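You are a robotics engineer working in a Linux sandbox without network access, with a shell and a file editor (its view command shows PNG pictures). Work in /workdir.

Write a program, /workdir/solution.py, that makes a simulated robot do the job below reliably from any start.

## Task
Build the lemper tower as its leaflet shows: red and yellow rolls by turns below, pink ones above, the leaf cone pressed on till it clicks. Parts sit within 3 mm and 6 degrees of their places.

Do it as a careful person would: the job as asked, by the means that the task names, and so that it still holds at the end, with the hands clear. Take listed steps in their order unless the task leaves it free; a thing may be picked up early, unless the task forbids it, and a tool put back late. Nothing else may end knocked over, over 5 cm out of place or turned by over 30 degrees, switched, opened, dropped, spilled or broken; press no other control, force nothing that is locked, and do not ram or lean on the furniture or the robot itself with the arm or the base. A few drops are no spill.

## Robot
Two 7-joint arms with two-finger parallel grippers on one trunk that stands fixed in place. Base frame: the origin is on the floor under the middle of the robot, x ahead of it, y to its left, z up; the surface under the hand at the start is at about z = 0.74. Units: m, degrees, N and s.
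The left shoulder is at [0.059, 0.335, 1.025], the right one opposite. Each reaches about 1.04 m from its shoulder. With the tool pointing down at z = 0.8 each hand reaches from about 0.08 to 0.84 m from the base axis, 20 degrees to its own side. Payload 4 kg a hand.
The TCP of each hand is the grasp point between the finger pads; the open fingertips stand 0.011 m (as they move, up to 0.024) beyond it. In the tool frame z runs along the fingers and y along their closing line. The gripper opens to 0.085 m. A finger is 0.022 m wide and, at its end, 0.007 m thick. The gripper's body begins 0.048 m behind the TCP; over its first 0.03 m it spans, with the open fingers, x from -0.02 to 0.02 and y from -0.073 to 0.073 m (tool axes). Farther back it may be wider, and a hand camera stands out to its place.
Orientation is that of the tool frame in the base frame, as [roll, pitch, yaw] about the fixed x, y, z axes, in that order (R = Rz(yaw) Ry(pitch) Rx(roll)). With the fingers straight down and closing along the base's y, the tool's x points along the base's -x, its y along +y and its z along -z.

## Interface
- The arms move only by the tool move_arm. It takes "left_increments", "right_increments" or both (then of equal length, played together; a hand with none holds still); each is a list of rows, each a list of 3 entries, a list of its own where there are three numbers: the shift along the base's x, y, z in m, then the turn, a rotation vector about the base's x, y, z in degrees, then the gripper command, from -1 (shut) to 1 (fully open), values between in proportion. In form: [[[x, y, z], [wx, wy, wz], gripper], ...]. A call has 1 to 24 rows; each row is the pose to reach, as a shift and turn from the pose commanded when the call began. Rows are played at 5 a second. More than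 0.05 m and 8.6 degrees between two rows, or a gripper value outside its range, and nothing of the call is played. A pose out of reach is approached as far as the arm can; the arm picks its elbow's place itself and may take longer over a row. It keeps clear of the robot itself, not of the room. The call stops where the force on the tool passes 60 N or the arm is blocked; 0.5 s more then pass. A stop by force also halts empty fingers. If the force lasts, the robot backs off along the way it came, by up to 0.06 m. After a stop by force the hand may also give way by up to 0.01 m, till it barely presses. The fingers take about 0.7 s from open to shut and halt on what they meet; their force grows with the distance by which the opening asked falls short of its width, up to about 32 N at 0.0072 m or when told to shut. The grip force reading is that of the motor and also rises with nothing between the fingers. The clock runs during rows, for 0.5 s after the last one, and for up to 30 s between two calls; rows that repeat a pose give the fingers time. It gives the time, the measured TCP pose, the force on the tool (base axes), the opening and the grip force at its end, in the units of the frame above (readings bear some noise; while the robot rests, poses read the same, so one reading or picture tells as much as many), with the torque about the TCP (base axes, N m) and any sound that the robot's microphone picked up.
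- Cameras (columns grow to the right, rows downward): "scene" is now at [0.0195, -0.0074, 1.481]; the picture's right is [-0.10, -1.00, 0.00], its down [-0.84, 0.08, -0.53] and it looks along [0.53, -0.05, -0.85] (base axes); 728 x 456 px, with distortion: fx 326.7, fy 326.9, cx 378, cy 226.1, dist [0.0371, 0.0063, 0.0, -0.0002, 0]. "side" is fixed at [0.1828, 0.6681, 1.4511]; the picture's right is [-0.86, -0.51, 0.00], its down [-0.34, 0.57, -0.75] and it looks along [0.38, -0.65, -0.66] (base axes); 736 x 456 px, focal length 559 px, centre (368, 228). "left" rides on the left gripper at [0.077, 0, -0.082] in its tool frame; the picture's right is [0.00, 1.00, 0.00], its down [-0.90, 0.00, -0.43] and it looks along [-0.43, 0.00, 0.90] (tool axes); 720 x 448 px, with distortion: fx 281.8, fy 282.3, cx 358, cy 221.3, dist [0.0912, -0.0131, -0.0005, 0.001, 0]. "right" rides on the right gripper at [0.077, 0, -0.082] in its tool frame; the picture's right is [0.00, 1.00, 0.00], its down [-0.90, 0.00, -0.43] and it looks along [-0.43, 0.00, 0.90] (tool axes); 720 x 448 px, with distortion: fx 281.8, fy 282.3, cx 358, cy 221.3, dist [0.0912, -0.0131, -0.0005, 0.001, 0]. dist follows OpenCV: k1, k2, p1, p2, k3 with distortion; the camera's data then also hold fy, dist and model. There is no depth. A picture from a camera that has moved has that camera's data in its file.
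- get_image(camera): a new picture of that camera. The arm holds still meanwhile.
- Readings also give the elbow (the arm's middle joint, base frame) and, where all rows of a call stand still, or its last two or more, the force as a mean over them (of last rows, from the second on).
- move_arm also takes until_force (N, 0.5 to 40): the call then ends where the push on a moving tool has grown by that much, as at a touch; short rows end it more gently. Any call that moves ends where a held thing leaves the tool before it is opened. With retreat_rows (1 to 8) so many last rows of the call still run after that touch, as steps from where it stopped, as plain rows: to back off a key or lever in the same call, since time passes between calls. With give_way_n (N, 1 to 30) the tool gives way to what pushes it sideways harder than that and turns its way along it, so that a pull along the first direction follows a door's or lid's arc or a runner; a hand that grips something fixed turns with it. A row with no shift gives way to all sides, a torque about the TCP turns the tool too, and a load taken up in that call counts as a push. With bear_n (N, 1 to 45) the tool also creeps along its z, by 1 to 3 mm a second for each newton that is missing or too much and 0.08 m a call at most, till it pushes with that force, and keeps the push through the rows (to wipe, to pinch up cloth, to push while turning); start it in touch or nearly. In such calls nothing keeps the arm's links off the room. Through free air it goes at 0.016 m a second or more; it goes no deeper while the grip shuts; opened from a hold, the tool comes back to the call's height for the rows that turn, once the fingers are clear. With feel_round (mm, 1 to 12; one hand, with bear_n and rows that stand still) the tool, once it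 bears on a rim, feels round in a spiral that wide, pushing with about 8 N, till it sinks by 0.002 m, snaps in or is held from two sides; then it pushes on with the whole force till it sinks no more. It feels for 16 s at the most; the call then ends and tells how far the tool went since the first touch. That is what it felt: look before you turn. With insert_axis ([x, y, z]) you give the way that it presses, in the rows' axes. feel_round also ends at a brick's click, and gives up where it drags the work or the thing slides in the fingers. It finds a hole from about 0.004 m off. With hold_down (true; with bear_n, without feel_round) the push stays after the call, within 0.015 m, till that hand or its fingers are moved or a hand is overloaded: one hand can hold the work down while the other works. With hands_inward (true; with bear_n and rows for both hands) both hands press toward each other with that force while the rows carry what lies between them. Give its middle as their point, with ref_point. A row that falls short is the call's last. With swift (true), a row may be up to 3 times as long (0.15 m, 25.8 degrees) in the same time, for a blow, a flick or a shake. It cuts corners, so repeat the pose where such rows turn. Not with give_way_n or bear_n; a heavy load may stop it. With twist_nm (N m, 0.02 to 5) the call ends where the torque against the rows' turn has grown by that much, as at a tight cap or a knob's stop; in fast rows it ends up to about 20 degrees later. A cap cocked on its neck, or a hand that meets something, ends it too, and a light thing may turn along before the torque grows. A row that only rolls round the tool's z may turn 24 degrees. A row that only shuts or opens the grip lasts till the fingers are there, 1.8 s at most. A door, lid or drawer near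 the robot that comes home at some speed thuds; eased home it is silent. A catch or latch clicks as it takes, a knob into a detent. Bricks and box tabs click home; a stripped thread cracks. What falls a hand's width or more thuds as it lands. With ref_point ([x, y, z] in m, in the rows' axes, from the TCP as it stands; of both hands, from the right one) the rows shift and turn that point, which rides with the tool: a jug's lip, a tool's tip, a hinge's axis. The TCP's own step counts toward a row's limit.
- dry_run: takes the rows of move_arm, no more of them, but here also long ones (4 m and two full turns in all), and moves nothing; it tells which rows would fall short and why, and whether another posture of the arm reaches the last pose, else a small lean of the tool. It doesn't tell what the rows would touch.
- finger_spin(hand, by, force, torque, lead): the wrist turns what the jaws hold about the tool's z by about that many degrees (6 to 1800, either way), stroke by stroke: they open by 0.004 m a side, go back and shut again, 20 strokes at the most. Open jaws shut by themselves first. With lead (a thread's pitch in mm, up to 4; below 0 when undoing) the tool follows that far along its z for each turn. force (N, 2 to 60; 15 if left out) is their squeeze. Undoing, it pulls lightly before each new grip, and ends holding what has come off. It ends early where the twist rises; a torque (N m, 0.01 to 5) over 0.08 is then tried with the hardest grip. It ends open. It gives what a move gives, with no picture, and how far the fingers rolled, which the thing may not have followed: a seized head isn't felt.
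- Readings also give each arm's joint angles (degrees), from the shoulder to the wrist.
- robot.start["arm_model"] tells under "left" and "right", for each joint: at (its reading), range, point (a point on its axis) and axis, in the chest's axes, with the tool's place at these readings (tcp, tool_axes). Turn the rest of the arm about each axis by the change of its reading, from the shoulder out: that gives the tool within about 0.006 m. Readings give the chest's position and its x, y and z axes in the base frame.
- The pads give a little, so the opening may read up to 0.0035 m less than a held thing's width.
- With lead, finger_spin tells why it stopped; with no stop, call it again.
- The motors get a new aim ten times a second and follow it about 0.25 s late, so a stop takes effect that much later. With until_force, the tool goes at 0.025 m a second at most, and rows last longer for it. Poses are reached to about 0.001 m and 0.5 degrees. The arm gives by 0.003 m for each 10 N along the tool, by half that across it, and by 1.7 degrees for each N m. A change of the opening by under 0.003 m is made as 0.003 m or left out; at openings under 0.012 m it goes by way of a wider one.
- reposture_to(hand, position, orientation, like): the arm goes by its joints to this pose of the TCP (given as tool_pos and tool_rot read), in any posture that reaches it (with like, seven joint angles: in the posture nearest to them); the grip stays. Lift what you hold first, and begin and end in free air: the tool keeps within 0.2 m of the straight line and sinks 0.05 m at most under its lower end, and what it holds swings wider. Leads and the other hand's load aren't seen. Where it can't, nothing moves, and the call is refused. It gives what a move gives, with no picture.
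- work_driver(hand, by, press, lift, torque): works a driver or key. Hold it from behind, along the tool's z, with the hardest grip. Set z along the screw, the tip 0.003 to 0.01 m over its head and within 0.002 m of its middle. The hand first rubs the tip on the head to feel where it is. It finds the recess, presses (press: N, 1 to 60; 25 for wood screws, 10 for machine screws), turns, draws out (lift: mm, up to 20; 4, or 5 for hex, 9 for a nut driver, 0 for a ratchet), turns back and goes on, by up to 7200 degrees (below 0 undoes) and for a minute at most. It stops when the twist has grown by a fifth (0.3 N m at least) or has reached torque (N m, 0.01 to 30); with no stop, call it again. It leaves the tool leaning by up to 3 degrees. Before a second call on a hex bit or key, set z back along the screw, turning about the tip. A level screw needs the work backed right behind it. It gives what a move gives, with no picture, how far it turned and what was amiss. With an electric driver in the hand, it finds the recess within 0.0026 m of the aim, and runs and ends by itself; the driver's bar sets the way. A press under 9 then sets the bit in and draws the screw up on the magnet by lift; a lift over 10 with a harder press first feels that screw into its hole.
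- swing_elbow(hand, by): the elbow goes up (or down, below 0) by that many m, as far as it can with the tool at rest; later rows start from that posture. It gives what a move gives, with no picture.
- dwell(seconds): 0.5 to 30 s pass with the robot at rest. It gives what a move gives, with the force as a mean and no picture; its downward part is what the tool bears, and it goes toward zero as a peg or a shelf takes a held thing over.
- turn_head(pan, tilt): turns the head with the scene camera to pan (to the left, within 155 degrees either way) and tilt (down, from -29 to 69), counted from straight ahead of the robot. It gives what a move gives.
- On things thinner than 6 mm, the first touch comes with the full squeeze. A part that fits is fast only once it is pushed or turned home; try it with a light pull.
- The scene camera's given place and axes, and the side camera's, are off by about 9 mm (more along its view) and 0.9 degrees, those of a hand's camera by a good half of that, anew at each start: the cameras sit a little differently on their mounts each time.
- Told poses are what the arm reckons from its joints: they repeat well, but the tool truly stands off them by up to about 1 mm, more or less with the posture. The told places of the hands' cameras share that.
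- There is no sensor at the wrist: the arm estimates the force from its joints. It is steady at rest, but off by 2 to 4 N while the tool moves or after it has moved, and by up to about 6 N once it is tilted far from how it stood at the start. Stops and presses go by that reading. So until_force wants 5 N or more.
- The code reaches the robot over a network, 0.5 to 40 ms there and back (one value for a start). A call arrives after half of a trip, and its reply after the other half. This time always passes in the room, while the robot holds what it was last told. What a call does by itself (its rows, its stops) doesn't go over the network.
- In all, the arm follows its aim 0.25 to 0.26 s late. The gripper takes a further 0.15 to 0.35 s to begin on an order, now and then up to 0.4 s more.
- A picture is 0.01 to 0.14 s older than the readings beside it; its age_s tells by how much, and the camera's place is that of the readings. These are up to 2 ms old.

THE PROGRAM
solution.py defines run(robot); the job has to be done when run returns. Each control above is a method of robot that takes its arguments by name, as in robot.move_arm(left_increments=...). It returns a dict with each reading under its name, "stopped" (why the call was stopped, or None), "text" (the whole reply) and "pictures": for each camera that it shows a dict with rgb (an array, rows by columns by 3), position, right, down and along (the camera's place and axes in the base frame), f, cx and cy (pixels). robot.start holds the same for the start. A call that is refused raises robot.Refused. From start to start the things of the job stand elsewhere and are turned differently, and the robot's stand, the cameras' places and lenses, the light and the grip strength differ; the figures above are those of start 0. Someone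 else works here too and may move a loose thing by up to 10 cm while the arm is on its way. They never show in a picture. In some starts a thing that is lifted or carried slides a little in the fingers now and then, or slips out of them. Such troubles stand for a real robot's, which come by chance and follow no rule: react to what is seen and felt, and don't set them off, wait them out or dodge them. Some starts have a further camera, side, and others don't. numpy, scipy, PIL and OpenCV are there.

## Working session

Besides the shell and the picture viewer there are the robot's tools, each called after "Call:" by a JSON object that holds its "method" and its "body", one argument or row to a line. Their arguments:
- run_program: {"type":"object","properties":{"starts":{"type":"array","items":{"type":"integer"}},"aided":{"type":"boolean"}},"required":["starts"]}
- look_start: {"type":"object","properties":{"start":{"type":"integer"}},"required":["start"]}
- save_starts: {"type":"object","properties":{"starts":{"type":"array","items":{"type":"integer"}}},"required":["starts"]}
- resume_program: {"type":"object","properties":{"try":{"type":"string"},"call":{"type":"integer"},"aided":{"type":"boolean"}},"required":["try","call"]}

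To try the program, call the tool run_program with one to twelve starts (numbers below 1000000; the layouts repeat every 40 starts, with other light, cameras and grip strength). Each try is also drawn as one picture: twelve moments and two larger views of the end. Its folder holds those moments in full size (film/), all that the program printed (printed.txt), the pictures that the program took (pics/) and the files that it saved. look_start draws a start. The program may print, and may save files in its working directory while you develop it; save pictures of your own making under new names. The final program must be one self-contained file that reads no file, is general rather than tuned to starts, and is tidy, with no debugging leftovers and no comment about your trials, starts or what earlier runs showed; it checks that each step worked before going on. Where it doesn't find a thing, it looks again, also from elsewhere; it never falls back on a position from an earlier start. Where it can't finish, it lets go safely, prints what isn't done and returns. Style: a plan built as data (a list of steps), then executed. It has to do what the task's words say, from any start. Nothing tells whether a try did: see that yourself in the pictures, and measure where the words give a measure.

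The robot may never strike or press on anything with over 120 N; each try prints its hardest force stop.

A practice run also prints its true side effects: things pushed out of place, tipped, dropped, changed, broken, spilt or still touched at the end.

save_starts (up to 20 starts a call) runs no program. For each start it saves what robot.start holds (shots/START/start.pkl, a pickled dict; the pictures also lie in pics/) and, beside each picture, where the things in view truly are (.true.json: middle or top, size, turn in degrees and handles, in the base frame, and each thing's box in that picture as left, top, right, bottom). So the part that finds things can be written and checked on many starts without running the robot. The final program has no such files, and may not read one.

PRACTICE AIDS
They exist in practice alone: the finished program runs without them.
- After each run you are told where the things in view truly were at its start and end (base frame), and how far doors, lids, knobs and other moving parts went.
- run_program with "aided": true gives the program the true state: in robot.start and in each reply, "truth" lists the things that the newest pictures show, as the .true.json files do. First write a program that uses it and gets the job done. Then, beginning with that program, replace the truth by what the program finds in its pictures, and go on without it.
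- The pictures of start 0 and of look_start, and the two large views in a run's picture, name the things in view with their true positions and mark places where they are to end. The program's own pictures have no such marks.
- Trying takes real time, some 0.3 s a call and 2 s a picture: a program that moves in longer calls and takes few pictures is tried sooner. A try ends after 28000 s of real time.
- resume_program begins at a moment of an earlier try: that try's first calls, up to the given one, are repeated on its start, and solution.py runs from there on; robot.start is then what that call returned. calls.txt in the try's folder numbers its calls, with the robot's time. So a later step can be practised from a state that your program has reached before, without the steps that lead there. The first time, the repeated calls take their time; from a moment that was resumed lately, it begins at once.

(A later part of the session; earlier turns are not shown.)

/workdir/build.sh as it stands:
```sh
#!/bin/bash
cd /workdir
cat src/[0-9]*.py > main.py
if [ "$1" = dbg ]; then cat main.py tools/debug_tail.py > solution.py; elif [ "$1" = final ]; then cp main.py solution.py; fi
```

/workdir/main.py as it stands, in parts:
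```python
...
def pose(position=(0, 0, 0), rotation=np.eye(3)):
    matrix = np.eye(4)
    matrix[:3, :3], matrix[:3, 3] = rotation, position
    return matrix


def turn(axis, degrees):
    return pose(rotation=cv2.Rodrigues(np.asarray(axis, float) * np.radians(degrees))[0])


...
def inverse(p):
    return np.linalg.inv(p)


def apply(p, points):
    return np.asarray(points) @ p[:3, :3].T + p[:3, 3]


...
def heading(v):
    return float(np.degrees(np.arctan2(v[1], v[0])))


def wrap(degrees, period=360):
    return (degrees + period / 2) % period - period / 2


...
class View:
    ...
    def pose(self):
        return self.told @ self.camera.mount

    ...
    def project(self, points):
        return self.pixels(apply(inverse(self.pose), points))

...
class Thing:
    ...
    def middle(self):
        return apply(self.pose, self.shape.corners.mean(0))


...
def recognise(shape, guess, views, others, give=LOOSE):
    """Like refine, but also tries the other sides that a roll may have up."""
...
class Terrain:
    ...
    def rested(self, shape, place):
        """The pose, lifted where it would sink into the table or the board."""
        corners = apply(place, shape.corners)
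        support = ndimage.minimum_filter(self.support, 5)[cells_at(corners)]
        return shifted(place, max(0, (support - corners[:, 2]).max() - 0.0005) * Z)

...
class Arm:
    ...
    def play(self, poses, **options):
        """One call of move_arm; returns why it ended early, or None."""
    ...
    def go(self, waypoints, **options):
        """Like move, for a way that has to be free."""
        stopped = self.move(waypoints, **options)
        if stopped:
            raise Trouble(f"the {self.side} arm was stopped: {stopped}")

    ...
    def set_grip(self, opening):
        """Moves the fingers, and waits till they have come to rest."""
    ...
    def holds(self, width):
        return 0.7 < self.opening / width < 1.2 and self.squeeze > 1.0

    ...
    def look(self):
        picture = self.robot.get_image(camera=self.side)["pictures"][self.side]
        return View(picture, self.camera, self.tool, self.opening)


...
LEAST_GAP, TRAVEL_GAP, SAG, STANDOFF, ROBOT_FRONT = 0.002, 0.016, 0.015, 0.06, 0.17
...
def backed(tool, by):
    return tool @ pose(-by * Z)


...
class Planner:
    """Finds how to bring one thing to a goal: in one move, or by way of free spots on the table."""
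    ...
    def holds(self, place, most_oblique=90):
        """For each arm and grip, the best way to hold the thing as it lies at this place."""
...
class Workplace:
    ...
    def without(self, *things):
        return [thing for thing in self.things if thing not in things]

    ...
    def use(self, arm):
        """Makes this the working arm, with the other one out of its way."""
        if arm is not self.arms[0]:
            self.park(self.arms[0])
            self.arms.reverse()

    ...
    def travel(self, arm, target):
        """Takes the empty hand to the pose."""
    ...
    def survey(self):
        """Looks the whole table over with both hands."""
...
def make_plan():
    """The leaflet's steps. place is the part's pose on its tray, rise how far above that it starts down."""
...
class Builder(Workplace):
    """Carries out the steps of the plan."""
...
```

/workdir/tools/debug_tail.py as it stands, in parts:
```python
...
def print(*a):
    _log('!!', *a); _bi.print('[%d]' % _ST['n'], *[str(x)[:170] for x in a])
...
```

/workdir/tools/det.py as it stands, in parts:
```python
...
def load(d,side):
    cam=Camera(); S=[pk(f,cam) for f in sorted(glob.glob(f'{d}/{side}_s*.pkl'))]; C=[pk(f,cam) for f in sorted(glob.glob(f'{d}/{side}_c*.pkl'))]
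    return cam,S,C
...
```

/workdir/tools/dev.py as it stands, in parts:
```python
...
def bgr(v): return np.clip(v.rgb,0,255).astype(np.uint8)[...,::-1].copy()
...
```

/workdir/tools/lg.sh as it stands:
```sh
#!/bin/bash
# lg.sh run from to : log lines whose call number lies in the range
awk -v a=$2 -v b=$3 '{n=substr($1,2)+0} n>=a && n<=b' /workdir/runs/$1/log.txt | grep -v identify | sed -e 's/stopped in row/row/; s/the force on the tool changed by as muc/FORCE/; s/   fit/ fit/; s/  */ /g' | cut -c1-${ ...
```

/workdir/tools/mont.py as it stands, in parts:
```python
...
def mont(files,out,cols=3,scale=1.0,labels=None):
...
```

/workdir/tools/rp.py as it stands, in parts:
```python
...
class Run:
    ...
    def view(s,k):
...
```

View /workdir/view/a.png

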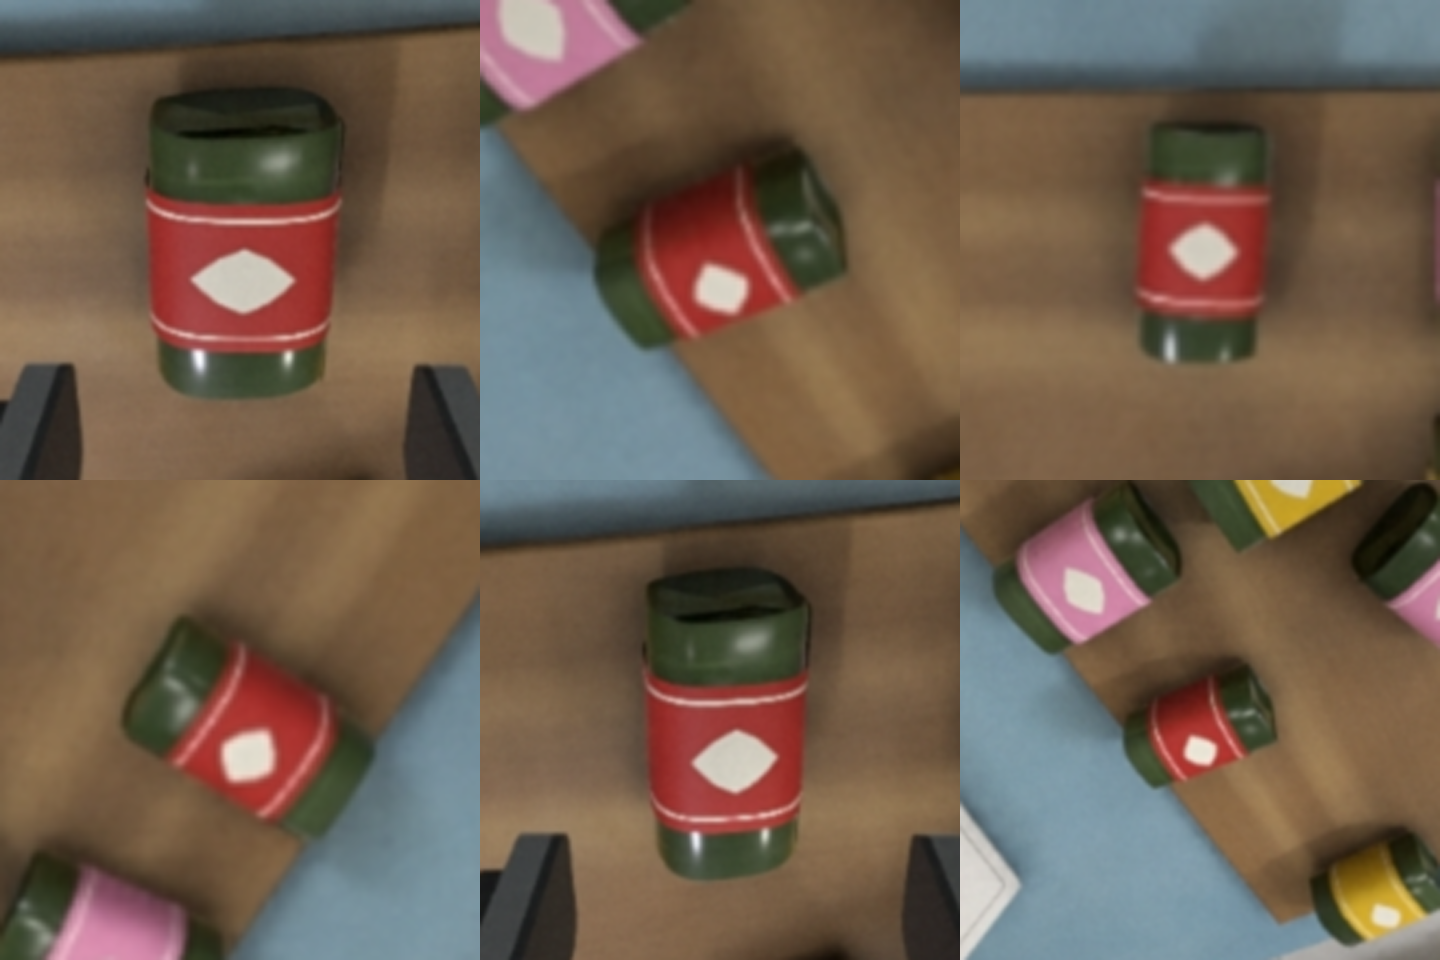

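```bash
cd /workdir && ls runs; python3 - <<'E'
import pickle,glob
for d in sorted(glob.glob('runs/01[0-4]*'))+sorted(glob.glob('runs/00[89]*')):
    try: r=pickle.load(open(d+'/rec.pkl','rb'))[1]
    except Exception as e: continue
    last={}
    out=[]
    for i,(n,kw,rep) in enumerate(r):
        if n=='move_arm':
            side='left' if 'left_increments' in kw else 'right'
            rows=kw[side+'_increments']; g=(rows[-1][2]+1)/2*.085
            if side in last and g<last[side]-0.004 and 0.02<g<0.056 and len(rows)<=3:
                nxt=[x for x in r[i+1:i+3] if x[0]=='move_arm']
                out.append('%d:%.0f>%.1f=%.1f/%.1fN,%.1f/%.1f%s'%(i+1,last[side]*1000,g*1000,rep[side+'_opening']*1000,rep[side+'_grip_force'],nxt[0][2][side+'_opening']*1000 if nxt else 0,nxt[0][2][side+'_grip_force'] if nxt else 0,'!' if rep['stopped'] else ''))
            last[side]=g
    print(d[5:],' '.join(out))
E
```

```text
003_start0
004_start0
005_start0
006_start22
006_start25
006_start3
006_start4
007_start2
008_start2
009_start2
010_start0
010_start1
011_start0
011_start1
011_start11
011_start4
012_start0
012_start2
012_start22
012_start3
013_start0
013_start2
013_start22
013_start3
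014_start22
014_start29
014_start3
014_start4
010_start0 
010_start1 
011_start0 
011_start1 
011_start11 
011_start4 
012_start0 51:52>32.5=33.6/4.1N,33.6/3.7 67:48>32.5=33.6/3.7N,33.6/3.4 86:52>32.5=33.6/3.6N,33.6/3.7 103:52>32.5=33.6/3.2N,33.6/3.2 119:52>32.5=33.6/2.8N,33.6/3.3 180:48>28.5=30.0/4.3N,30.0/3.9 201:48>28.5=30.0/3.7N,30.0/3.7 219:48>28.5=30.0/3.8N,30.0/3.5 238:74>54.5=55.7/2.2N,55.3/2.0! 256:52>32.5=33.6/3.7N,33.6/3.7 283:52>32.5=33.6/3.2N,33.6/3.3 302:52>32.5=33.6/3.0N,33.6/3.0 350:52>32.5=33.6/3.9N,33.3/3.6 369:52>32.5=33.6/3.3N,33.6/3.1 388:52>32.5=33.6/3.7N,33.6/3.2 407:52>32.5=33.6/3.9N,33.6/3.6 426:52>32.5=33.6/3.6N,33.6/3.3 444:52>32.5=33.6/2.7N,33.6/3.5
012_start2 53:52>32.5=33.5/3.0N,33.5/3.0 70:52>32.5=33.5/2.7N,33.5/2.4 87:48>32.5=33.5/2.6N,33.5/2.3 103:52>32.5=34.1/2.9N,34.1/2.7 119:52>32.5=34.1/2.8N,34.1/2.7 136:52>32.5=34.1/2.9N,34.1/2.5 154:52>32.5=33.5/2.9N,33.5/3.5 164:52>32.5=33.5/2.6N,33.5/2.4 182:52>32.5=33.5/2.5N,33.5/2.7 192:52>32.5=34.1/2.5N,33.5/2.6
012_start22 54:52>32.5=33.7/2.7N,33.7/3.0 74:52>32.5=33.7/2.9N,33.7/2.7 93:52>32.5=33.7/2.9N,33.7/3.2 112:52>32.5=33.7/2.9N,33.7/3.3 130:52>32.5=33.7/2.8N,33.7/3.1 147:52>32.5=33.7/2.6N,33.7/2.9 163:48>32.5=33.7/2.7N,33.7/3.0 205:52>32.5=33.7/3.0N,33.7/2.8 225:52>32.5=33.7/3.3N,33.7/2.3 257:52>32.5=33.7/3.0N,33.7/2.9 274:48>32.5=33.7/3.1N,33.7/3.4 376:48>32.5=33.7/2.7N,33.7/2.7 394:48>32.5=33.7/3.5N,33.7/2.8 410:48>32.5=33.7/3.1N,33.7/2.5
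012_start3 51:52>32.5=33.6/2.9N,33.3/2.7 61:52>32.5=33.6/2.3N,33.3/2.7 80:52>32.5=33.6/2.2N,33.6/2.6 106:52>32.5=33.6/2.5N,33.6/2.2 123:52>32.5=33.6/3.2N,33.6/2.1 139:52>32.5=33.6/2.4N,33.6/2.2 163:48>32.5=33.6/2.3N,33.6/2.1 222:48>32.5=33.6/3.2N,33.3/2.9 238:52>32.5=33.6/2.4N,33.3/2.2 302:52>32.5=33.9/2.2N,33.9/2.2
013_start0 51:52>32.5=33.6/3.4N,33.6/3.6 67:48>32.5=33.6/3.7N,33.6/3.1 85:52>32.5=33.6/3.6N,33.6/3.0 102:52>32.5=33.6/3.3N,33.6/3.0 118:52>32.5=33.6/3.6N,33.6/3.1 160:48>28.5=30.0/3.7N,30.0/4.1 181:48>28.5=30.0/4.2N,30.0/4.2 203:48>28.5=30.0/4.3N,30.0/3.9 222:74>54.5=55.3/2.2N,55.3/1.9 239:52>32.5=33.3/4.3N,33.3/3.5 298:52>32.5=33.6/3.3N,33.6/3.5 314:52>32.5=33.6/3.8N,33.3/3.6 332:52>32.5=33.6/3.1N,33.6/3.6
013_start2 53:52>32.5=34.1/3.2N,33.5/2.8 70:52>32.5=33.5/2.7N,33.5/2.4 88:48>32.5=34.1/2.6N,33.5/2.5 105:52>32.5=34.1/3.3N,34.1/2.5 121:52>32.5=34.1/2.3N,34.1/2.2 145:52>32.5=33.5/2.8N,33.5/2.5 204:52>32.5=33.3/2.8N,33.3/3.6 220:52>32.5=33.5/3.2N,33.5/2.7 236:52>32.5=33.5/3.4N,33.5/3.1
013_start22 53:52>32.5=33.7/2.5N,33.7/3.2 73:52>32.5=33.7/2.6N,33.7/3.7 94:52>32.5=33.7/3.4N,33.7/2.8 113:52>32.5=33.7/2.8N,33.7/3.2 130:52>32.5=32.8/4.0N,32.8/4.3 146:52>32.5=33.7/2.4N,33.7/2.9 162:48>32.5=33.7/2.7N,33.7/3.0 181:52>32.5=33.7/3.4N,33.7/2.8 197:52>32.5=33.7/3.0N,33.7/2.4 261:48>32.5=33.7/3.0N,33.7/2.7 277:48>32.5=33.7/3.3N,33.7/2.3 294:48>32.5=33.7/3.4N,33.7/3.2 445:48>32.5=33.7/3.2N,33.2/3.9
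013_start3 51:52>32.5=33.6/2.0N,33.6/2.8 67:52>32.5=33.6/2.2N,33.3/3.0 87:52>32.5=33.6/2.6N,33.6/2.7 104:52>32.5=33.6/2.7N,33.6/2.5 120:52>32.5=33.6/2.5N,33.6/2.6 138:52>32.5=33.6/2.8N,33.6/2.1 203:52>32.5=33.9/2.2N,33.9/1.6 219:52>32.5=33.6/2.3N,33.6/2.4 239:74>54.5=55.2/1.8N,54.9/1.4 261:74>54.5=55.5/1.2N,55.2/1.7 282:74>54.5=55.2/1.8N,54.9/1.7
014_start22 53:52>32.3=33.7/3.3N,33.7/2.9 73:52>32.3=33.7/2.4N,33.7/3.5 96:52>32.3=33.7/3.5N,33.7/3.0 115:52>32.3=33.7/2.6N,33.7/2.8 133:52>32.3=33.7/3.1N,33.7/2.8 149:52>32.3=33.7/3.1N,33.7/3.0 166:48>32.3=33.7/3.2N,33.7/2.7 185:52>32.3=33.7/2.9N,33.7/2.5 202:52>32.3=33.7/3.1N,33.7/3.1 264:48>32.3=33.7/2.9N,33.7/2.6 288:52>32.3=33.7/2.9N,33.7/2.7 308:48>32.3=33.7/3.3N,32.3/0.1 344:48>32.3=32.8/1.5N,32.8/1.0 361:48>32.3=33.2/1.4N,32.8/0.5 378:48>32.3=32.8/0.6N,48.8/0.2 405:52>32.3=32.8/1.2N,32.8/0.8
014_start29 52:52>32.3=33.5/3.8N,33.5/3.6 70:52>32.3=33.5/3.2N,33.5/2.5 100:52>32.3=33.5/3.4N,33.5/3.5 118:52>32.3=33.5/3.2N,33.5/2.8 134:52>32.3=33.5/3.2N,33.5/3.3 154:52>32.3=33.5/3.8N,33.5/3.1 210:52>32.3=33.5/3.3N,33.5/3.3 226:52>32.3=33.5/3.6N,33.5/3.6 244:52>32.3=33.5/3.3N,33.5/3.8
014_start3 63:52>32.3=33.6/2.6N,33.3/2.4 84:52>32.3=33.6/2.4N,33.6/3.1 101:74>51.0=52.8/2.8N,52.5/1.9 121:52>32.3=33.6/2.1N,33.6/2.8 142:74>51.0=52.8/3.0N,53.1/4.3 164:70>51.0=52.8/2.7N,52.5/2.9 183:52>32.3=33.6/2.2N,33.6/2.3 199:52>32.3=33.6/2.0N,33.6/1.6 215:52>32.3=33.6/2.4N,33.6/2.2 233:52>32.3=33.6/2.8N,33.6/2.6 289:52>32.3=33.9/2.6N,33.6/2.7 307:52>32.3=33.6/2.1N,33.6/2.1 327:74>51.0=52.8/3.6N,52.5/2.5 346:74>51.0=52.8/3.1N,52.5/2.5 364:52>32.3=33.6/2.2N,33.6/2.3 436:48>32.3=33.6/1.9N,33.6/1.9 480:48>32.3=33.6/2.6N,33.6/2.4
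014_start4 52:52>32.3=33.3/2.7N,33.3/3.2 68:52>32.3=32.9/3.0N,32.9/3.2 86:52>32.3=32.6/0.1N,32.6/0.0! 140:52>32.3=33.3/3.0N,33.3/2.1
008_start2 
```

```bash
cd /workdir && tools/lg.sh 014_start22 296 346 220
```

```text
[296 p90] TRUE pink party roll [0.606, -0.053, 0.846] yaw -151.0 tilt 0
[296 p90] move {'until_force': 5} [0.6064, -0.0528, 0.864] F [1.4, -0.3, -1.5] op 0.0337 2.7 
[297 p90] TRUE pink party roll [0.605, -0.052, 0.843] yaw -151.0 tilt 0
[297 p90] set_grip op 0.0524 squeeze 0.0
[299 p91] fit#121 upper tier 2 v1 d[-0.7 0.1 -2.3] r[0.2 0. 0. ] share 0.74 
[299 p91] fit#122 pink roll 1 v1 d[-0.7 0.4 -1.5] r[-0.4 -0. -0.3] share 0.80 
[299 p91] recognise pink roll (0.6044 -0.0509 0.8421 t0.5 h28.1) merit 0.77 band 1.00
[299 p91] check OK pink roll d[ 0.1 -0.4 0. ] misfit 0.15
[299 p91] choose == pink roll left cost 5.8 w38 (0.620 0.178 0.784 lean 30 cam -2)->(0.607 -0.126 0.860 lean 30 cam -121) 
[301 p91] reposture left
[301 p91] !! Trouble: the left hand has no way to [0.59 0.18 0.84].
[301 p91] choose == pink roll right cost 6.6 w38 (0.625 0.177 0.786 lean 15 cam -4)->(0.599 -0.139 0.862 lean 15 cam 58) 
[305 p92] fit#123 pink roll 1 v1 d[ 3.4 -1. -0.9] r[ 1.2 -0.7 0.2] share 0.78 
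[305 p92] recognise pink roll (0.6335 0.1746 0.7653 t2.7 h85.6) merit 0.80 band 1.00
[307 p92] move {'until_force': 5} [0.6282, 0.1758, 0.7856] F [-1.3, 1.4, 1.2] op 0.0484 0.1 
[308 p92] set_grip op 0.0337 squeeze 3.3
[309 p92] TRUE pink party roll [0.634, 0.174, 0.778] yaw -95.0 tilt 1
[309 p92] !! Trouble: the pink roll has slipped out of the fingers.
[310 p92] set_grip op 0.0480 squeeze 0.0
[311 p92] forget pink roll(0.6337 0.1749 0.7961 t2.5 h85.7)
[322 p95] search pink roll 3 views -> ['(0.6339 0.1780 0.7660 t5.5 h84.9)']
[322 p95] choose == pink roll right cost 5.4 w38 (0.629 0.177 0.786 lean 16 cam -7)->(0.599 -0.139 0.862 lean 15 cam 58) 
[326 p95] TRUE pink party roll [0.686, 0.237, 0.766] yaw -116.0 tilt 0
[327 p96] fit#124 pink roll 1 v1 d[0.2 0.4 0. ] r[-0. 0. 0.7] share 0.00 
[327 p96] recognise pink roll (0.6341 0.1783 0.7664 t5.5 h85.6) merit 0.00 band 0.60
[327 p96] forget pink roll(0.6339 0.1780 0.7663 t5.5 h84.9)
[338 p99] search pink roll 3 views -> ['(0.6858 0.2379 0.7649 t1.5 h64.1)']
[338 p99] choose == pink roll left cost 5.7 w38 (0.677 0.243 0.784 lean 30 cam -25)->(0.607 -0.126 0.860 lean 30 cam -121) 
[341 p100] fit#125 pink roll 1 v1 d[-1. -1.6 -1.6] r[-0.5 1. 0.4] share 0.51 
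[341 p100] recognise pink roll (0.6848 0.2362 0.7645 t2.5 h64.5) merit 0.61 band 1.00
[343 p100] move {'until_force': 5} [0.6757, 0.2409, 0.784] F [0.5, 1.3, 1.2] op 0.0484 0.0 
[344 p100] TRUE pink party roll [0.685, 0.235, 0.766] yaw -115.0 tilt 1
[344 p100] set_grip op 0.0328 squeeze 1.5
[345 p100] TRUE pink party roll [0.686, 0.235, 0.784] yaw -115.0 tilt 2
[345 p100] move {} [0.676, 0.2411, 0.8034] F [-0.2, 0.0, -1.3] op 0.0328 1.0 row 4 (left hand): the held thing left the tool; the comman 
[345 p100] !! Trouble: the left arm was stopped: row 4 (left hand): the held thing left the tool; the commanded pose is now the measured one.
[346 p100] set_grip op 0.0488 squeeze 0.1
```

```bash
cd /workdir && python3 - <<'E'
import sys; sys.path[:0]=['/workdir/tools']
from rp import *
R=Run('014_start22')
ims=[]
for k,p in ((91,(.6335,.1746)),(92,(.6335,.1746)),(93,(.6335,.1746)),(94,(.6335,.1746)),(99,(.685,.236)),(97,(.685,.236))):
    v=R.view(k); c=v.project(np.array([*p,0.7645])).astype(int)
    im=bgr(v); im=cv2.copyMakeBorder(im,100,100,100,100,cv2.BORDER_CONSTANT)
    x,y=c+100
    r=90 if k in(91,99) else 55
    ims.append(cv2.resize(im[y-r:y+r,x-r:x+r],(400,400),interpolation=cv2.INTER_CUBIC))
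mont(ims,'/workdir/view/a.png',3)
E
grep -n "TRUE red" runs/014_start4/log.txt | sed -n 1,30p | cut -c1-120
```

```text
4:[1 p0] TRUE red party roll [0.541, 0.239, 0.766] yaw -87.0 tilt 0
6:[1 p0] TRUE red party roll [0.625, 0.408, 0.766] yaw -88.0 tilt 0
8:[1 p0] TRUE red party roll [0.708, 0.322, 0.766] yaw -94.0 tilt 0
59:[53 p21] TRUE red party roll [0.625, 0.408, 0.796] yaw -88.0 tilt 0
61:[55 p22] TRUE red party roll [0.66, 0.116, 0.835] yaw -31.0 tilt 1
64:[57 p23] TRUE red party roll [0.66, 0.116, 0.811] yaw -31.0 tilt 1
67:[60 p24] TRUE red party roll [0.66, 0.117, 0.779] yaw -31.0 tilt 1
79:[69 p26] TRUE red party roll [0.541, 0.239, 0.796] yaw -87.0 tilt 0
83:[71 p27] TRUE red party roll [0.546, 0.15, 0.836] yaw -175.0 tilt 1
84:[72 p27] TRUE red party roll [0.55, 0.054, 0.836] yaw 89.0 tilt 1
87:[74 p28] TRUE red party roll [0.55, 0.054, 0.811] yaw 89.0 tilt 1
90:[76 p29] TRUE red party roll [0.548, 0.053, 0.81] yaw 89.0 tilt 1
91:[77 p29] TRUE red party roll [0.547, 0.054, 0.78] yaw 90.0 tilt 1
93:[78 p29] TRUE red party roll [0.547, 0.054, 0.778] yaw 90.0 tilt 0
```

View /workdir/view/a.png

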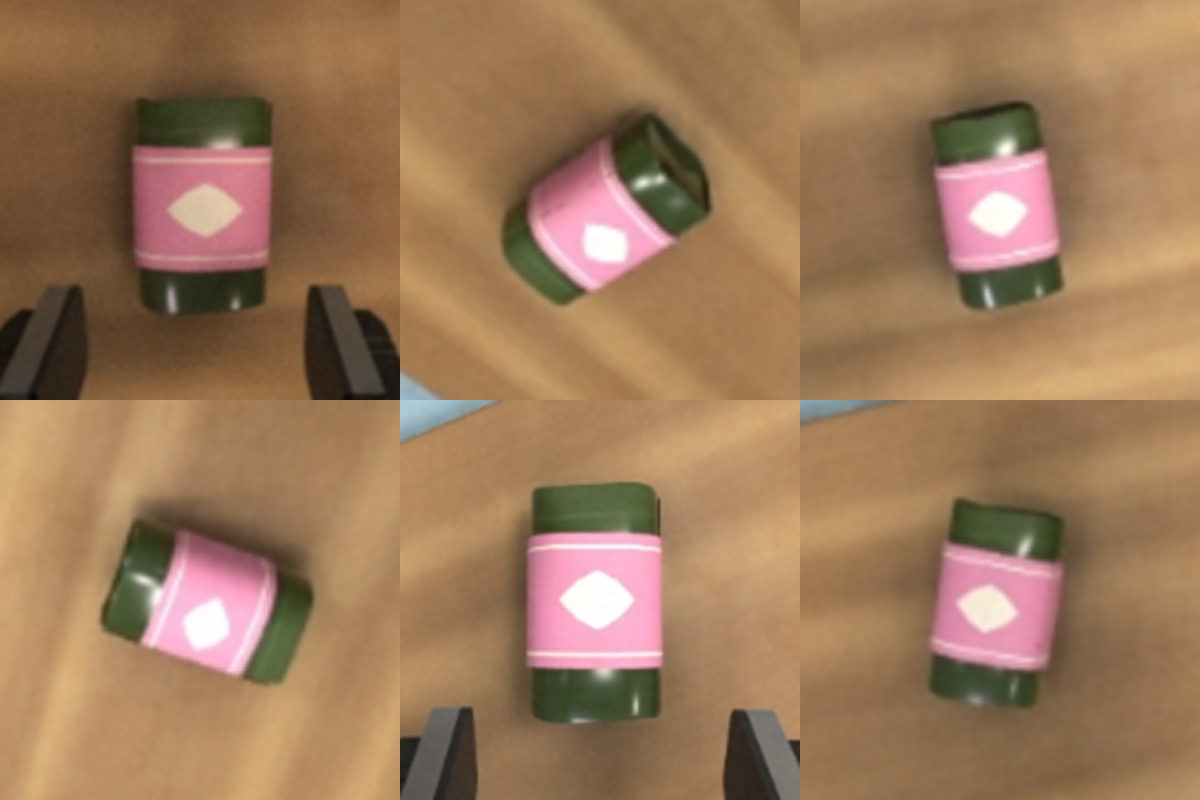

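```bash
cd /workdir && cat > tools/griptest.py <<'E'


def run(robot):
    import time
    b = Builder(robot, make_plan())
    b.survey()
    rng = np.random.default_rng(1)
    out = open('grips.txt', 'w')
    rolls = [t for t in b.things if t.shape.soft]
    for i, thing in enumerate(rolls):
        pl = Planner(b.arms, b.terrain, thing, b.without(thing))
        hs = [(h.cost, k, h) for k, h in pl.holds(thing.pose).items() if abs(thing.shape.grips[k[1]].width - .038) < 1e-4 and thing.shape.grips[k[1]].cost == 0]
        if not hs: continue
        _, (arm, k), h = min(hs, key=lambda x: x[0])
        b.use(arm); arm.grip = 0.052
        try:
            b.travel(arm, backed(h.tool, STANDOFF)); arm.go([h.tool])
        except Trouble as t:
            continue
        style = i % 2
        centre = arm.aim
        dent = False
        line = ''
        for asked in (32.3, 31.3, 30.3, 29.3, 28.3, 27.3, 26.3, 25.3):
            line += '\n   %.1f:' % asked
            for rep in range(8):
                arm.grip = 0.052
                tgt = centre @ pose((0, rng.uniform(-.0015, .0015), 0)) @ turn(Z, rng.uniform(-2, 2))
                arm.play([arm.aim, tgt, tgt])
                if style:
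                    for g in (0.041, 0.0375, *([0.0345] if asked < 31.4 else []), *([0.0315] if asked < 28.4 else [])):
                        arm.grip = g; arm.play([arm.aim])
                arm.grip = asked / 1000
                st = arm.play([arm.aim] * 3)
                line += ' %.1f/%.1f%s' % (arm.opening * 1000, arm.squeeze, '!' if st else '')
                if arm.squeeze < 0.4 * (38 - asked) * 0.5:
                    dent = True; break
            if dent: break
        out.write('roll %d %s style %d %s%s\n' % (i, thing.shape.name, style, 'DENT' if dent else '', line)); out.flush()
        arm.set_grip(0.052); arm.go([backed(arm.aim, STANDOFF)])
E
./build.sh; cat main.py tools/griptest.py > solution.py
```

```text
(no output)
```

Call:
{"method": "run_program", "body": {
  "starts": [2]
}}

```text
start 2: the program ran to its end; ended at 740 s after 386 calls; force stops 0; side effects: lt roll1 broken; lt roll2 broken; lt roll4 broken; lt roll5 broken; lt roll8 broken; picture: runs/015_start2/film.png
truly, at the start (base frame, m): tower base middle [0.511, -0.064, 0.816], turned -89.0 degrees; bamboo spacer middle [0.4, -0.448, 0.778], turned -129.0 degrees; upper tier middle [0.516, -0.304, 0.773], turned -89.0 degrees; red party roll middle [0.44, 0.121, 0.766], turned -3.0 degrees; yellow party roll middle [0.385, 0.208, 0.766], turned -173.0 degrees; red party roll middle [0.537, 0.336, 0.766], turned -4.0 degrees; yellow party roll middle [0.615, 0.328, 0.766], turned 14.0 degrees; red party roll middle [0.608, 0.201, 0.766], turned -48.0 degrees; yellow party roll middle [0.507, 0.121, 0.766], turned -87.0 degrees; pink party roll middle [0.399, 0.344, 0.766], turned 121.0 degrees; pink party roll middle [0.505, 0.206, 0.766], turned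 -93.0 degrees; pink party roll middle [0.59, 0.123, 0.766], turned -87.0 degrees; leaf cone middle [0.63, -0.483, 0.762], turned -21.0 degrees; tower leaflet middle [0.817, 0.147, 0.873], turned -103.0 degrees; tower parts board middle [0.511, -0.064, 0.744], turned -89.0 degrees
truly, at the end (base frame, m): tower base middle [0.511, -0.064, 0.816], turned -89.0 degrees; bamboo spacer middle [0.4, -0.448, 0.778], turned -129.0 degrees; upper tier middle [0.516, -0.304, 0.773], turned -89.0 degrees; red party roll middle [0.442, 0.121, 0.766], turned -4.0 degrees; yellow party roll middle [0.388, 0.208, 0.766], turned -171.0 degrees; red party roll middle [0.537, 0.336, 0.766], turned -4.0 degrees; yellow party roll middle [0.616, 0.328, 0.766], turned 12.0 degrees; red party roll middle [0.611, 0.203, 0.766], turned -49.0 degrees; yellow party roll middle [0.548, 0.121, 0.763], turned -79.0 degrees; pink party roll middle [0.4, 0.344, 0.766], turned 121.0 degrees; pink party roll middle [0.506, 0.206, 0.766], turned -95.0 degrees; pink party roll middle [0.611, 0.123, 0.766], turned -89.0 degrees; leaf cone middle [0.628, -0.486, 0.762], turned -58.0 degrees; tower parts board middle [0.511, -0.064, 0.744], turned -89.0 degrees; tower leaflet middle [0.817, 0.147, 0.873], turned -103.0 degrees
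```

```bash
cd /workdir && cat runs/015_start2/grips.txt
```

```text
roll 0 red roll style 0 DENT
   32.3: 33.5/3.0 34.1/2.6 29.6/17.1 32.8/1.4 32.8/1.6 33.3/2.2! 32.8/1.9 32.8/1.4
   31.3: 41.1/0.1!
roll 1 red roll style 1 DENT
   32.3: 31.7/19.4 32.5/2.5 33.3/1.0
roll 2 red roll style 0 
   32.3: 33.5/3.0 33.5/2.8 34.1/2.2 33.5/2.1 34.1/2.3 33.5/3.6 33.5/3.5 33.5/2.3
   31.3: 33.3/3.9 32.8/3.4 33.3/4.3 32.8/3.9 33.3/3.5 32.8/3.5 33.3/3.7 32.8/4.2
   30.3: 32.0/5.0 32.0/4.6 32.0/4.9 32.0/5.2 32.0/5.2 32.0/5.2 32.0/5.2 32.0/5.2
   29.3: 31.7/5.7 31.7/6.0 31.7/6.5 31.7/5.9 31.7/5.9 31.7/5.7 31.7/5.9 31.7/6.3
   28.3: 30.4/6.8 30.7/6.5 30.7/6.0 30.7/7.1 30.7/6.5 30.7/5.8 30.7/6.0 30.7/6.0
   27.3: 29.6/7.9 29.9/5.8 29.6/7.1 29.9/6.4 29.6/7.3 29.9/6.7 29.6/7.3 29.9/6.2
   26.3: 29.1/7.6 29.1/7.3 28.9/7.3 28.9/7.6 28.9/7.9 28.9/7.5 28.9/7.1 28.9/7.5
   25.3: 28.3/7.5 28.3/8.4 28.3/7.6 28.3/7.9 28.1/8.5 28.1/7.9 28.3/8.0 28.3/7.8
roll 3 yellow roll style 1 DENT
   32.3: 35.9/0.1!
roll 4 yellow roll style 0 DENT
   32.3: 33.5/3.0 33.5/3.2 33.5/3.0 34.1/2.4 39.3/2.0! 33.3/3.7 33.3/3.1 33.5/3.0
   31.3: 33.3/3.7 32.8/3.6 33.3/3.7 32.8/3.8 33.3/3.2 32.8/4.1 33.3/3.4 33.3/4.4
   30.3: 32.0/5.0 32.5/4.6 32.0/4.3 32.0/5.5 32.5/5.4 32.5/4.8 32.5/4.3 32.5/4.7
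   29.3: 32.0/6.1 32.0/6.6 31.7/5.6 31.7/5.8 32.0/5.5 32.0/6.0 31.7/6.8 32.0/5.7
   28.3: 31.2/7.4 30.7/7.8 30.7/7.1 30.7/7.6 31.2/8.2 31.2/7.4 30.7/7.5 31.2/7.6
   27.3: 30.4/8.3 30.4/8.6 30.4/7.9 30.4/7.9 30.4/7.4 30.4/7.9 30.4/7.9 30.4/7.5
   26.3: 29.6/9.4 29.6/9.1 29.1/8.7 29.6/8.8 29.6/8.6 26.0/0.1
roll 5 yellow roll style 1 DENT
   32.3: 33.3/0.7!
roll 6 pink roll style 0 DENT
   32.3: 33.5/3.0 33.5/3.1 34.1/3.3 42.4/0.0!
roll 7 pink roll style 1 DENT
   32.3: 32.8/0.2!
roll 8 pink roll style 0 DENT
   32.3: 33.3/3.3 32.8/8.4 33.3/2.1 32.8/1.9 33.5/1.6! 41.6/0.1!
```

```bash
cd /workdir && cat > tools/griptest.py <<'E'


def run(robot):
    import time
    out = open('grips.txt', 'w')
    st = {}
    class R:
        start, Refused = robot.start, robot.Refused
        def __getattr__(s, name):
            def call(**kw):
                rep = getattr(robot, name)(**kw)
                if name == 'move_arm': st['rep'] = rep
                return rep
            return call
    b = Builder(R(), make_plan())
    b.survey()
    rng = np.random.default_rng(1)
    def say(arm, thing, tag):
        rep = st['rep']; T = rep.get('truth'); T = T['things'] if isinstance(T, dict) else T
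        t = min((t for t in T if 'roll' in t['name']), key=lambda t: np.linalg.norm(np.array(t['centre']) - thing.middle))
        loc = apply(inverse(arm.tool), t['centre']) * 1000
        out.write('  %s t%.1f ask %.1f op %.1f sq %.1f F%s loc%s dyaw %.0f tilt %s %s %s\n' % (tag, rep['t'], arm.grip * 1000, arm.opening * 1000, arm.squeeze, arm.force, loc.round(1), wrap(t['yaw'] - heading(arm.tool[:3, 1]), 180), t['tilt'], (rep['stopped'] or '')[11:60], rep.get('heard') or '')); out.flush()
    rolls = [t for t in b.things if t.shape.soft]
    for i, thing in enumerate(rolls):
        pl = Planner(b.arms, b.terrain, thing, b.without(thing))
        hs = [(h.cost, k, h) for k, h in pl.holds(thing.pose).items() if abs(thing.shape.grips[k[1]].width - .038) < 1e-4 and thing.shape.grips[k[1]].cost == 0]
        if not hs: continue
        _, (arm, k), h = min(hs, key=lambda x: x[0])
        b.use(arm); arm.grip = 0.052
        try:
            b.travel(arm, backed(h.tool, STANDOFF)); v = arm.look()
            place, merit = recognise(thing.shape, thing.pose, [v], b.without(thing), (0.006, 0.006, 0.002, 3, 3, 10))
            if merit < .5: continue
            place = b.terrain.rested(thing.shape, place)
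            arm.go([place @ inverse(thing.pose) @ h.tool])
        except Trouble as t:
            continue
        style = i % 2
        centre = arm.aim
        out.write('roll %d %s %s style %d\n' % (i, thing.shape.name, thing.middle.round(3), style))
        bad = 0
        for rep in range(14):
            arm.grip = 0.052
            tgt = centre @ pose((0, rng.uniform(-.001, .001), 0)) @ turn(Z, rng.uniform(-2, 2))
            arm.play([arm.aim, tgt, tgt]); say(arm, thing, 'open ')
            if style:
                for g in (0.041, 0.0375):
                    arm.grip = g; arm.play([arm.aim]); say(arm, thing, 'step ')
            arm.grip = 0.0323
            arm.play([arm.aim] * 3); say(arm, thing, 'close')
            if not 2 < arm.squeeze < 4.5 or st['rep']['stopped']:
                bad += 1
                arm.play([arm.aim] * 3); say(arm, thing, 'BAD  ')
                if bad == 2: break
        arm.set_grip(0.052); arm.go([backed(arm.aim, STANDOFF)])
E
./build.sh; cat main.py tools/griptest.py > solution.py
```

```text
(no output)
```

Call:
{"method": "run_program", "body": {
  "starts": [2],
  "aided": true
}}

```text
start 2: the program ran to its end; ended at 339 s after 178 calls; force stops 0; side effects: lt roll1 broken; lt roll4 broken; lt roll8 broken; picture: runs/016_start2/film.png
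truly, at the start (base frame, m): tower base middle [0.511, -0.064, 0.816], turned -89.0 degrees; bamboo spacer middle [0.4, -0.448, 0.778], turned -129.0 degrees; upper tier middle [0.516, -0.304, 0.773], turned -89.0 degrees; red party roll middle [0.44, 0.121, 0.766], turned -3.0 degrees; yellow party roll middle [0.385, 0.208, 0.766], turned -173.0 degrees; red party roll middle [0.537, 0.336, 0.766], turned -4.0 degrees; yellow party roll middle [0.615, 0.328, 0.766], turned 14.0 degrees; red party roll middle [0.608, 0.201, 0.766], turned -48.0 degrees; yellow party roll middle [0.507, 0.121, 0.766], turned -87.0 degrees; pink party roll middle [0.399, 0.344, 0.766], turned 121.0 degrees; pink party roll middle [0.505, 0.206, 0.766], turned -93.0 degrees; pink party roll middle [0.59, 0.123, 0.766], turned -87.0 degrees; leaf cone middle [0.63, -0.483, 0.762], turned -21.0 degrees; tower leaflet middle [0.817, 0.147, 0.873], turned -103.0 degrees; tower parts board middle [0.511, -0.064, 0.744], turned -89.0 degrees
truly, at the end (base frame, m): tower base middle [0.511, -0.064, 0.816], turned -89.0 degrees; bamboo spacer middle [0.4, -0.448, 0.778], turned -129.0 degrees; upper tier middle [0.516, -0.304, 0.773], turned -89.0 degrees; red party roll middle [0.44, 0.121, 0.766], turned -3.0 degrees; yellow party roll middle [0.386, 0.207, 0.766], turned -172.0 degrees; red party roll middle [0.538, 0.336, 0.766], turned -4.0 degrees; yellow party roll middle [0.616, 0.328, 0.766], turned 14.0 degrees; red party roll middle [0.608, 0.202, 0.766], turned -49.0 degrees; yellow party roll middle [0.507, 0.121, 0.766], turned -86.0 degrees; pink party roll middle [0.398, 0.345, 0.766], turned 120.0 degrees; pink party roll middle [0.505, 0.207, 0.766], turned -94.0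 degrees; pink party roll middle [0.59, 0.124, 0.766], turned -88.0 degrees; leaf cone middle [0.628, -0.486, 0.762], turned -58.0 degrees; tower parts board middle [0.511, -0.064, 0.744], turned -89.0 degrees; tower leaflet middle [0.817, 0.147, 0.873], turned -103.0 degrees
```

```bash
cd /workdir && grep -v "open \|step " runs/016_start2/grips.txt | sed 's/  */ /g' | cut -c1-150 | head -90
```

```text
roll 0 red roll [0.538 0.336 0.766] style 0
 close t141.6 ask 32.3 op 33.5 sq 2.7 F[-0.8 1.3 2.4] loc[ 1.1 -0.2 15.5] dyaw 0 tilt 0 
 close t144.9 ask 32.3 op 34.1 sq 3.0 F[-1. 1.2 2.5] loc[ 1.3 -0.1 15.6] dyaw 0 tilt 0 
 close t148.6 ask 32.3 op 28.9 sq 15.6 F[-1. 1.8 4.9] loc[ 1. -0. 15.8] dyaw -0 tilt 0 
 BAD t149.2 ask 32.3 op 32.8 sq 1.5 F[-0.5 2.1 0.5] loc[ 1.1 0.3 13.9] dyaw -0 tilt 0 row 2 (left hand): the held thing left the tool; 
 close t152.5 ask 32.3 op 32.5 sq 1.6 F[0. 1.2 1.8] loc[ 0.9 -0.6 15.5] dyaw -0 tilt 0 
 BAD t153.6 ask 32.3 op 32.5 sq 1.8 F[0.1 1.2 1.8] loc[ 0.9 -0.6 15.5] dyaw -0 tilt 0 
roll 1 red roll [0.608 0.203 0.767] style 1
 close t169.8 ask 32.3 op 33.3 sq 3.6 F[-0.6 2. 1.3] loc[-0.7 -0.1 15.8] dyaw -0 tilt 0 
 close t175.5 ask 32.3 op 32.8 sq 0.1 F[-0.6 1. -0.3] loc[-1.7 -0.1 14.8] dyaw 0 tilt 0 row 3 (left hand): the held thing left the tool; 
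 BAD t176.7 ask 32.3 op 32.8 sq 1.1 F[-0.5 1. 0. ] loc[-1.7 -0.1 14.8] dyaw 0 tilt 0 
 close t182.3 ask 32.3 op 32.8 sq 0.0 F[-0.6 1.3 -0.2] loc[-1. 0.4 14.8] dyaw 0 tilt 0 row 3 (left hand): the held thing left the tool; 
 BAD t183.5 ask 32.3 op 33.3 sq 0.9 F[-0.5 1.2 -0.2] loc[-1. 0.4 14.8] dyaw 0 tilt 0 
roll 3 yellow roll [0.615 0.328 0.766] style 1
 close t200.0 ask 32.3 op 42.4 sq 0.0 F[0. 1.6 0.4] loc[ 1.2 -0.7 15.3] dyaw 0 tilt 0 row 3 (left hand): the held thing left the tool; 
 BAD t201.2 ask 32.3 op 33.5 sq 2.8 F[-0.2 1.6 1.5] loc[ 1.2 -0.5 15.7] dyaw 0 tilt 0 
 close t207.2 ask 32.3 op 32.8 sq 1.9 F[ 0.1 2.5 -0.5] loc[ 1.3 -0.3 14.1] dyaw 0 tilt 0 row 3 (left hand): the held thing left the tool; 
 BAD t208.3 ask 32.3 op 32.8 sq 1.7 F[-0.1 2.3 -0.4] loc[ 1.2 -0.2 13.9] dyaw 0 tilt 0 
roll 4 yellow roll [0.508 0.119 0.766] style 0
 close t220.4 ask 32.3 op 34.1 sq 2.7 F[-0.4 2.6 1.5] loc[-1.2 0.3 15.7] dyaw -0 tilt 0 
 close t224.4 ask 32.3 op 33.5 sq 0.8 F[-0.6 1.1 0.4] loc[ 0.3 -0.4 15.3] dyaw 0 tilt 0 row 3 (left hand): the held thing left the tool; 
 BAD t225.6 ask 32.3 op 33.5 sq 2.8 F[-1.2 1.2 0.3] loc[ 0.2 -0.5 15.2] dyaw 0 tilt 0 
 close t228.9 ask 32.3 op 33.5 sq 2.8 F[-0.8 2.6 1.1] loc[-1. 0.1 15.7] dyaw -0 tilt 0 
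 close t232.3 ask 32.3 op 34.1 sq 2.5 F[-0.5 2.2 2.1] loc[-0.7 0.2 16. ] dyaw -0 tilt 0 
 close t236.2 ask 32.3 op 28.1 sq 1.2 F[0. 0.6 0.8] loc[-0.6 0.1 15.7] dyaw 0 tilt 0 
 BAD t236.8 ask 32.3 op 33.3 sq 1.7 F[-0.7 0.8 0.5] loc[-0.6 0.1 14.5] dyaw 0 tilt 0 row 1 (left hand): the held thing left the tool; 
roll 5 yellow roll [0.387 0.208 0.766] style 1
 close t251.8 ask 32.3 op 32.8 sq 0.2 F[0.1 0.2 0. ] loc[ 0.9 0.1 15. ] dyaw 0 tilt 0 row 3 (left hand): the held thing left the tool; 
 BAD t253.0 ask 32.3 op 32.8 sq 0.6 F[-0.1 0.2 -0.1] loc[ 0.9 0.2 15. ] dyaw 0 tilt 0 
 close t258.9 ask 32.3 op 31.7 sq 1.7 F[-0.2 1.4 1.6] loc[ 2.4 -0.1 15. ] dyaw -0 tilt 0 
 BAD t260.0 ask 32.3 op 32.0 sq 1.4 F[-0.3 1.6 1.5] loc[ 2.4 -0.1 15. ] dyaw -0 tilt 0 
roll 6 pink roll [0.401 0.344 0.766] style 0
 close t274.1 ask 32.3 op 42.4 sq 0.1 F[0.3 1.6 0.9] loc[-1.1 0.3 14.6] dyaw -0 tilt 0 row 3 (left hand): the held thing left the tool; 
 BAD t275.2 ask 32.3 op 33.5 sq 2.7 F[0.3 1.6 1.7] loc[-1.3 0.2 15. ] dyaw -0 tilt 0 
 close t278.5 ask 32.3 op 34.1 sq 2.9 F[0.2 1.6 2. ] loc[-1.3 0.2 15.3] dyaw -0 tilt 0 
 close t282.5 ask 32.3 op 29.6 sq 17.8 F[-0.3 1.1 1.9] loc[-1.2 0.2 14.9] dyaw -0 tilt 0 row 3 (left hand): the held thing left the tool; 
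 BAD t283.1 ask 32.3 op 33.5 sq 1.7 F[ 0.1 1. -0.1] loc[-1.2 0.2 14.8] dyaw -0 tilt 0 row 2 (left hand): the held thing left the tool; 
roll 7 pink roll [0.59 0.121 0.766] style 1
 close t298.3 ask 32.3 op 33.3 sq 0.9 F[-1.7 2.1 0.2] loc[-0.3 -0.2 15.1] dyaw 0 tilt 0 row 3 (left hand): the held thing left the tool; 
 BAD t299.5 ask 32.3 op 32.8 sq 1.3 F[-1.4 2. 0.4] loc[-0.3 -0.2 15.1] dyaw 0 tilt 0 
 close t305.3 ask 32.3 op 31.7 sq 1.4 F[-1.1 1.8 0.9] loc[-0.2 -0.3 15.4] dyaw 0 tilt 0 
 BAD t306.5 ask 32.3 op 31.7 sq 1.2 F[-1. 1.9 0.7] loc[-0.2 -0.3 15.4] dyaw 0 tilt 0 
roll 8 pink roll [0.506 0.204 0.766] style 0
 close t317.0 ask 32.3 op 34.1 sq 2.7 F[-0.5 2.2 0.6] loc[-0.4 -0.4 15.7] dyaw -0 tilt 0 
 close t320.9 ask 32.3 op 29.9 sq 17.7 F[0.2 2.3 2.7] loc[-0.6 -0.3 15.8] dyaw -0 tilt 0 
 BAD t321.5 ask 32.3 op 33.3 sq 3.0 F[-0.1 1.2 0. ] loc[-0.3 -0.2 14. ] dyaw -0 tilt 0 row 2 (left hand): the held thing left the tool; 
 close t324.6 ask 32.3 op 33.3 sq 2.5 F[-0.7 1.6 0.6] loc[-0.5 0.1 15.7] dyaw -0 tilt 0 
 close t327.9 ask 32.3 op 33.3 sq 2.1 F[-0.4 2. 0.7] loc[-0.8 0.2 16. ] dyaw 0 tilt 0 
 close t331.6 ask 32.3 op 32.8 sq 2.4 F[0.3 1.3 0.3] loc[-0.7 0. 15.1] dyaw -0 tilt 0 
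 close t334.6 ask 32.3 op 32.8 sq 2.0 F[1. 1.8 0.7] loc[ 0.2 -0. 15.6] dyaw 0 tilt 0 
 BAD t335.8 ask 32.3 op 32.8 sq 2.4 F[0.9 1.7 0.6] loc[ 0.2 -0. 15.6] dyaw 0 tilt 0 
```

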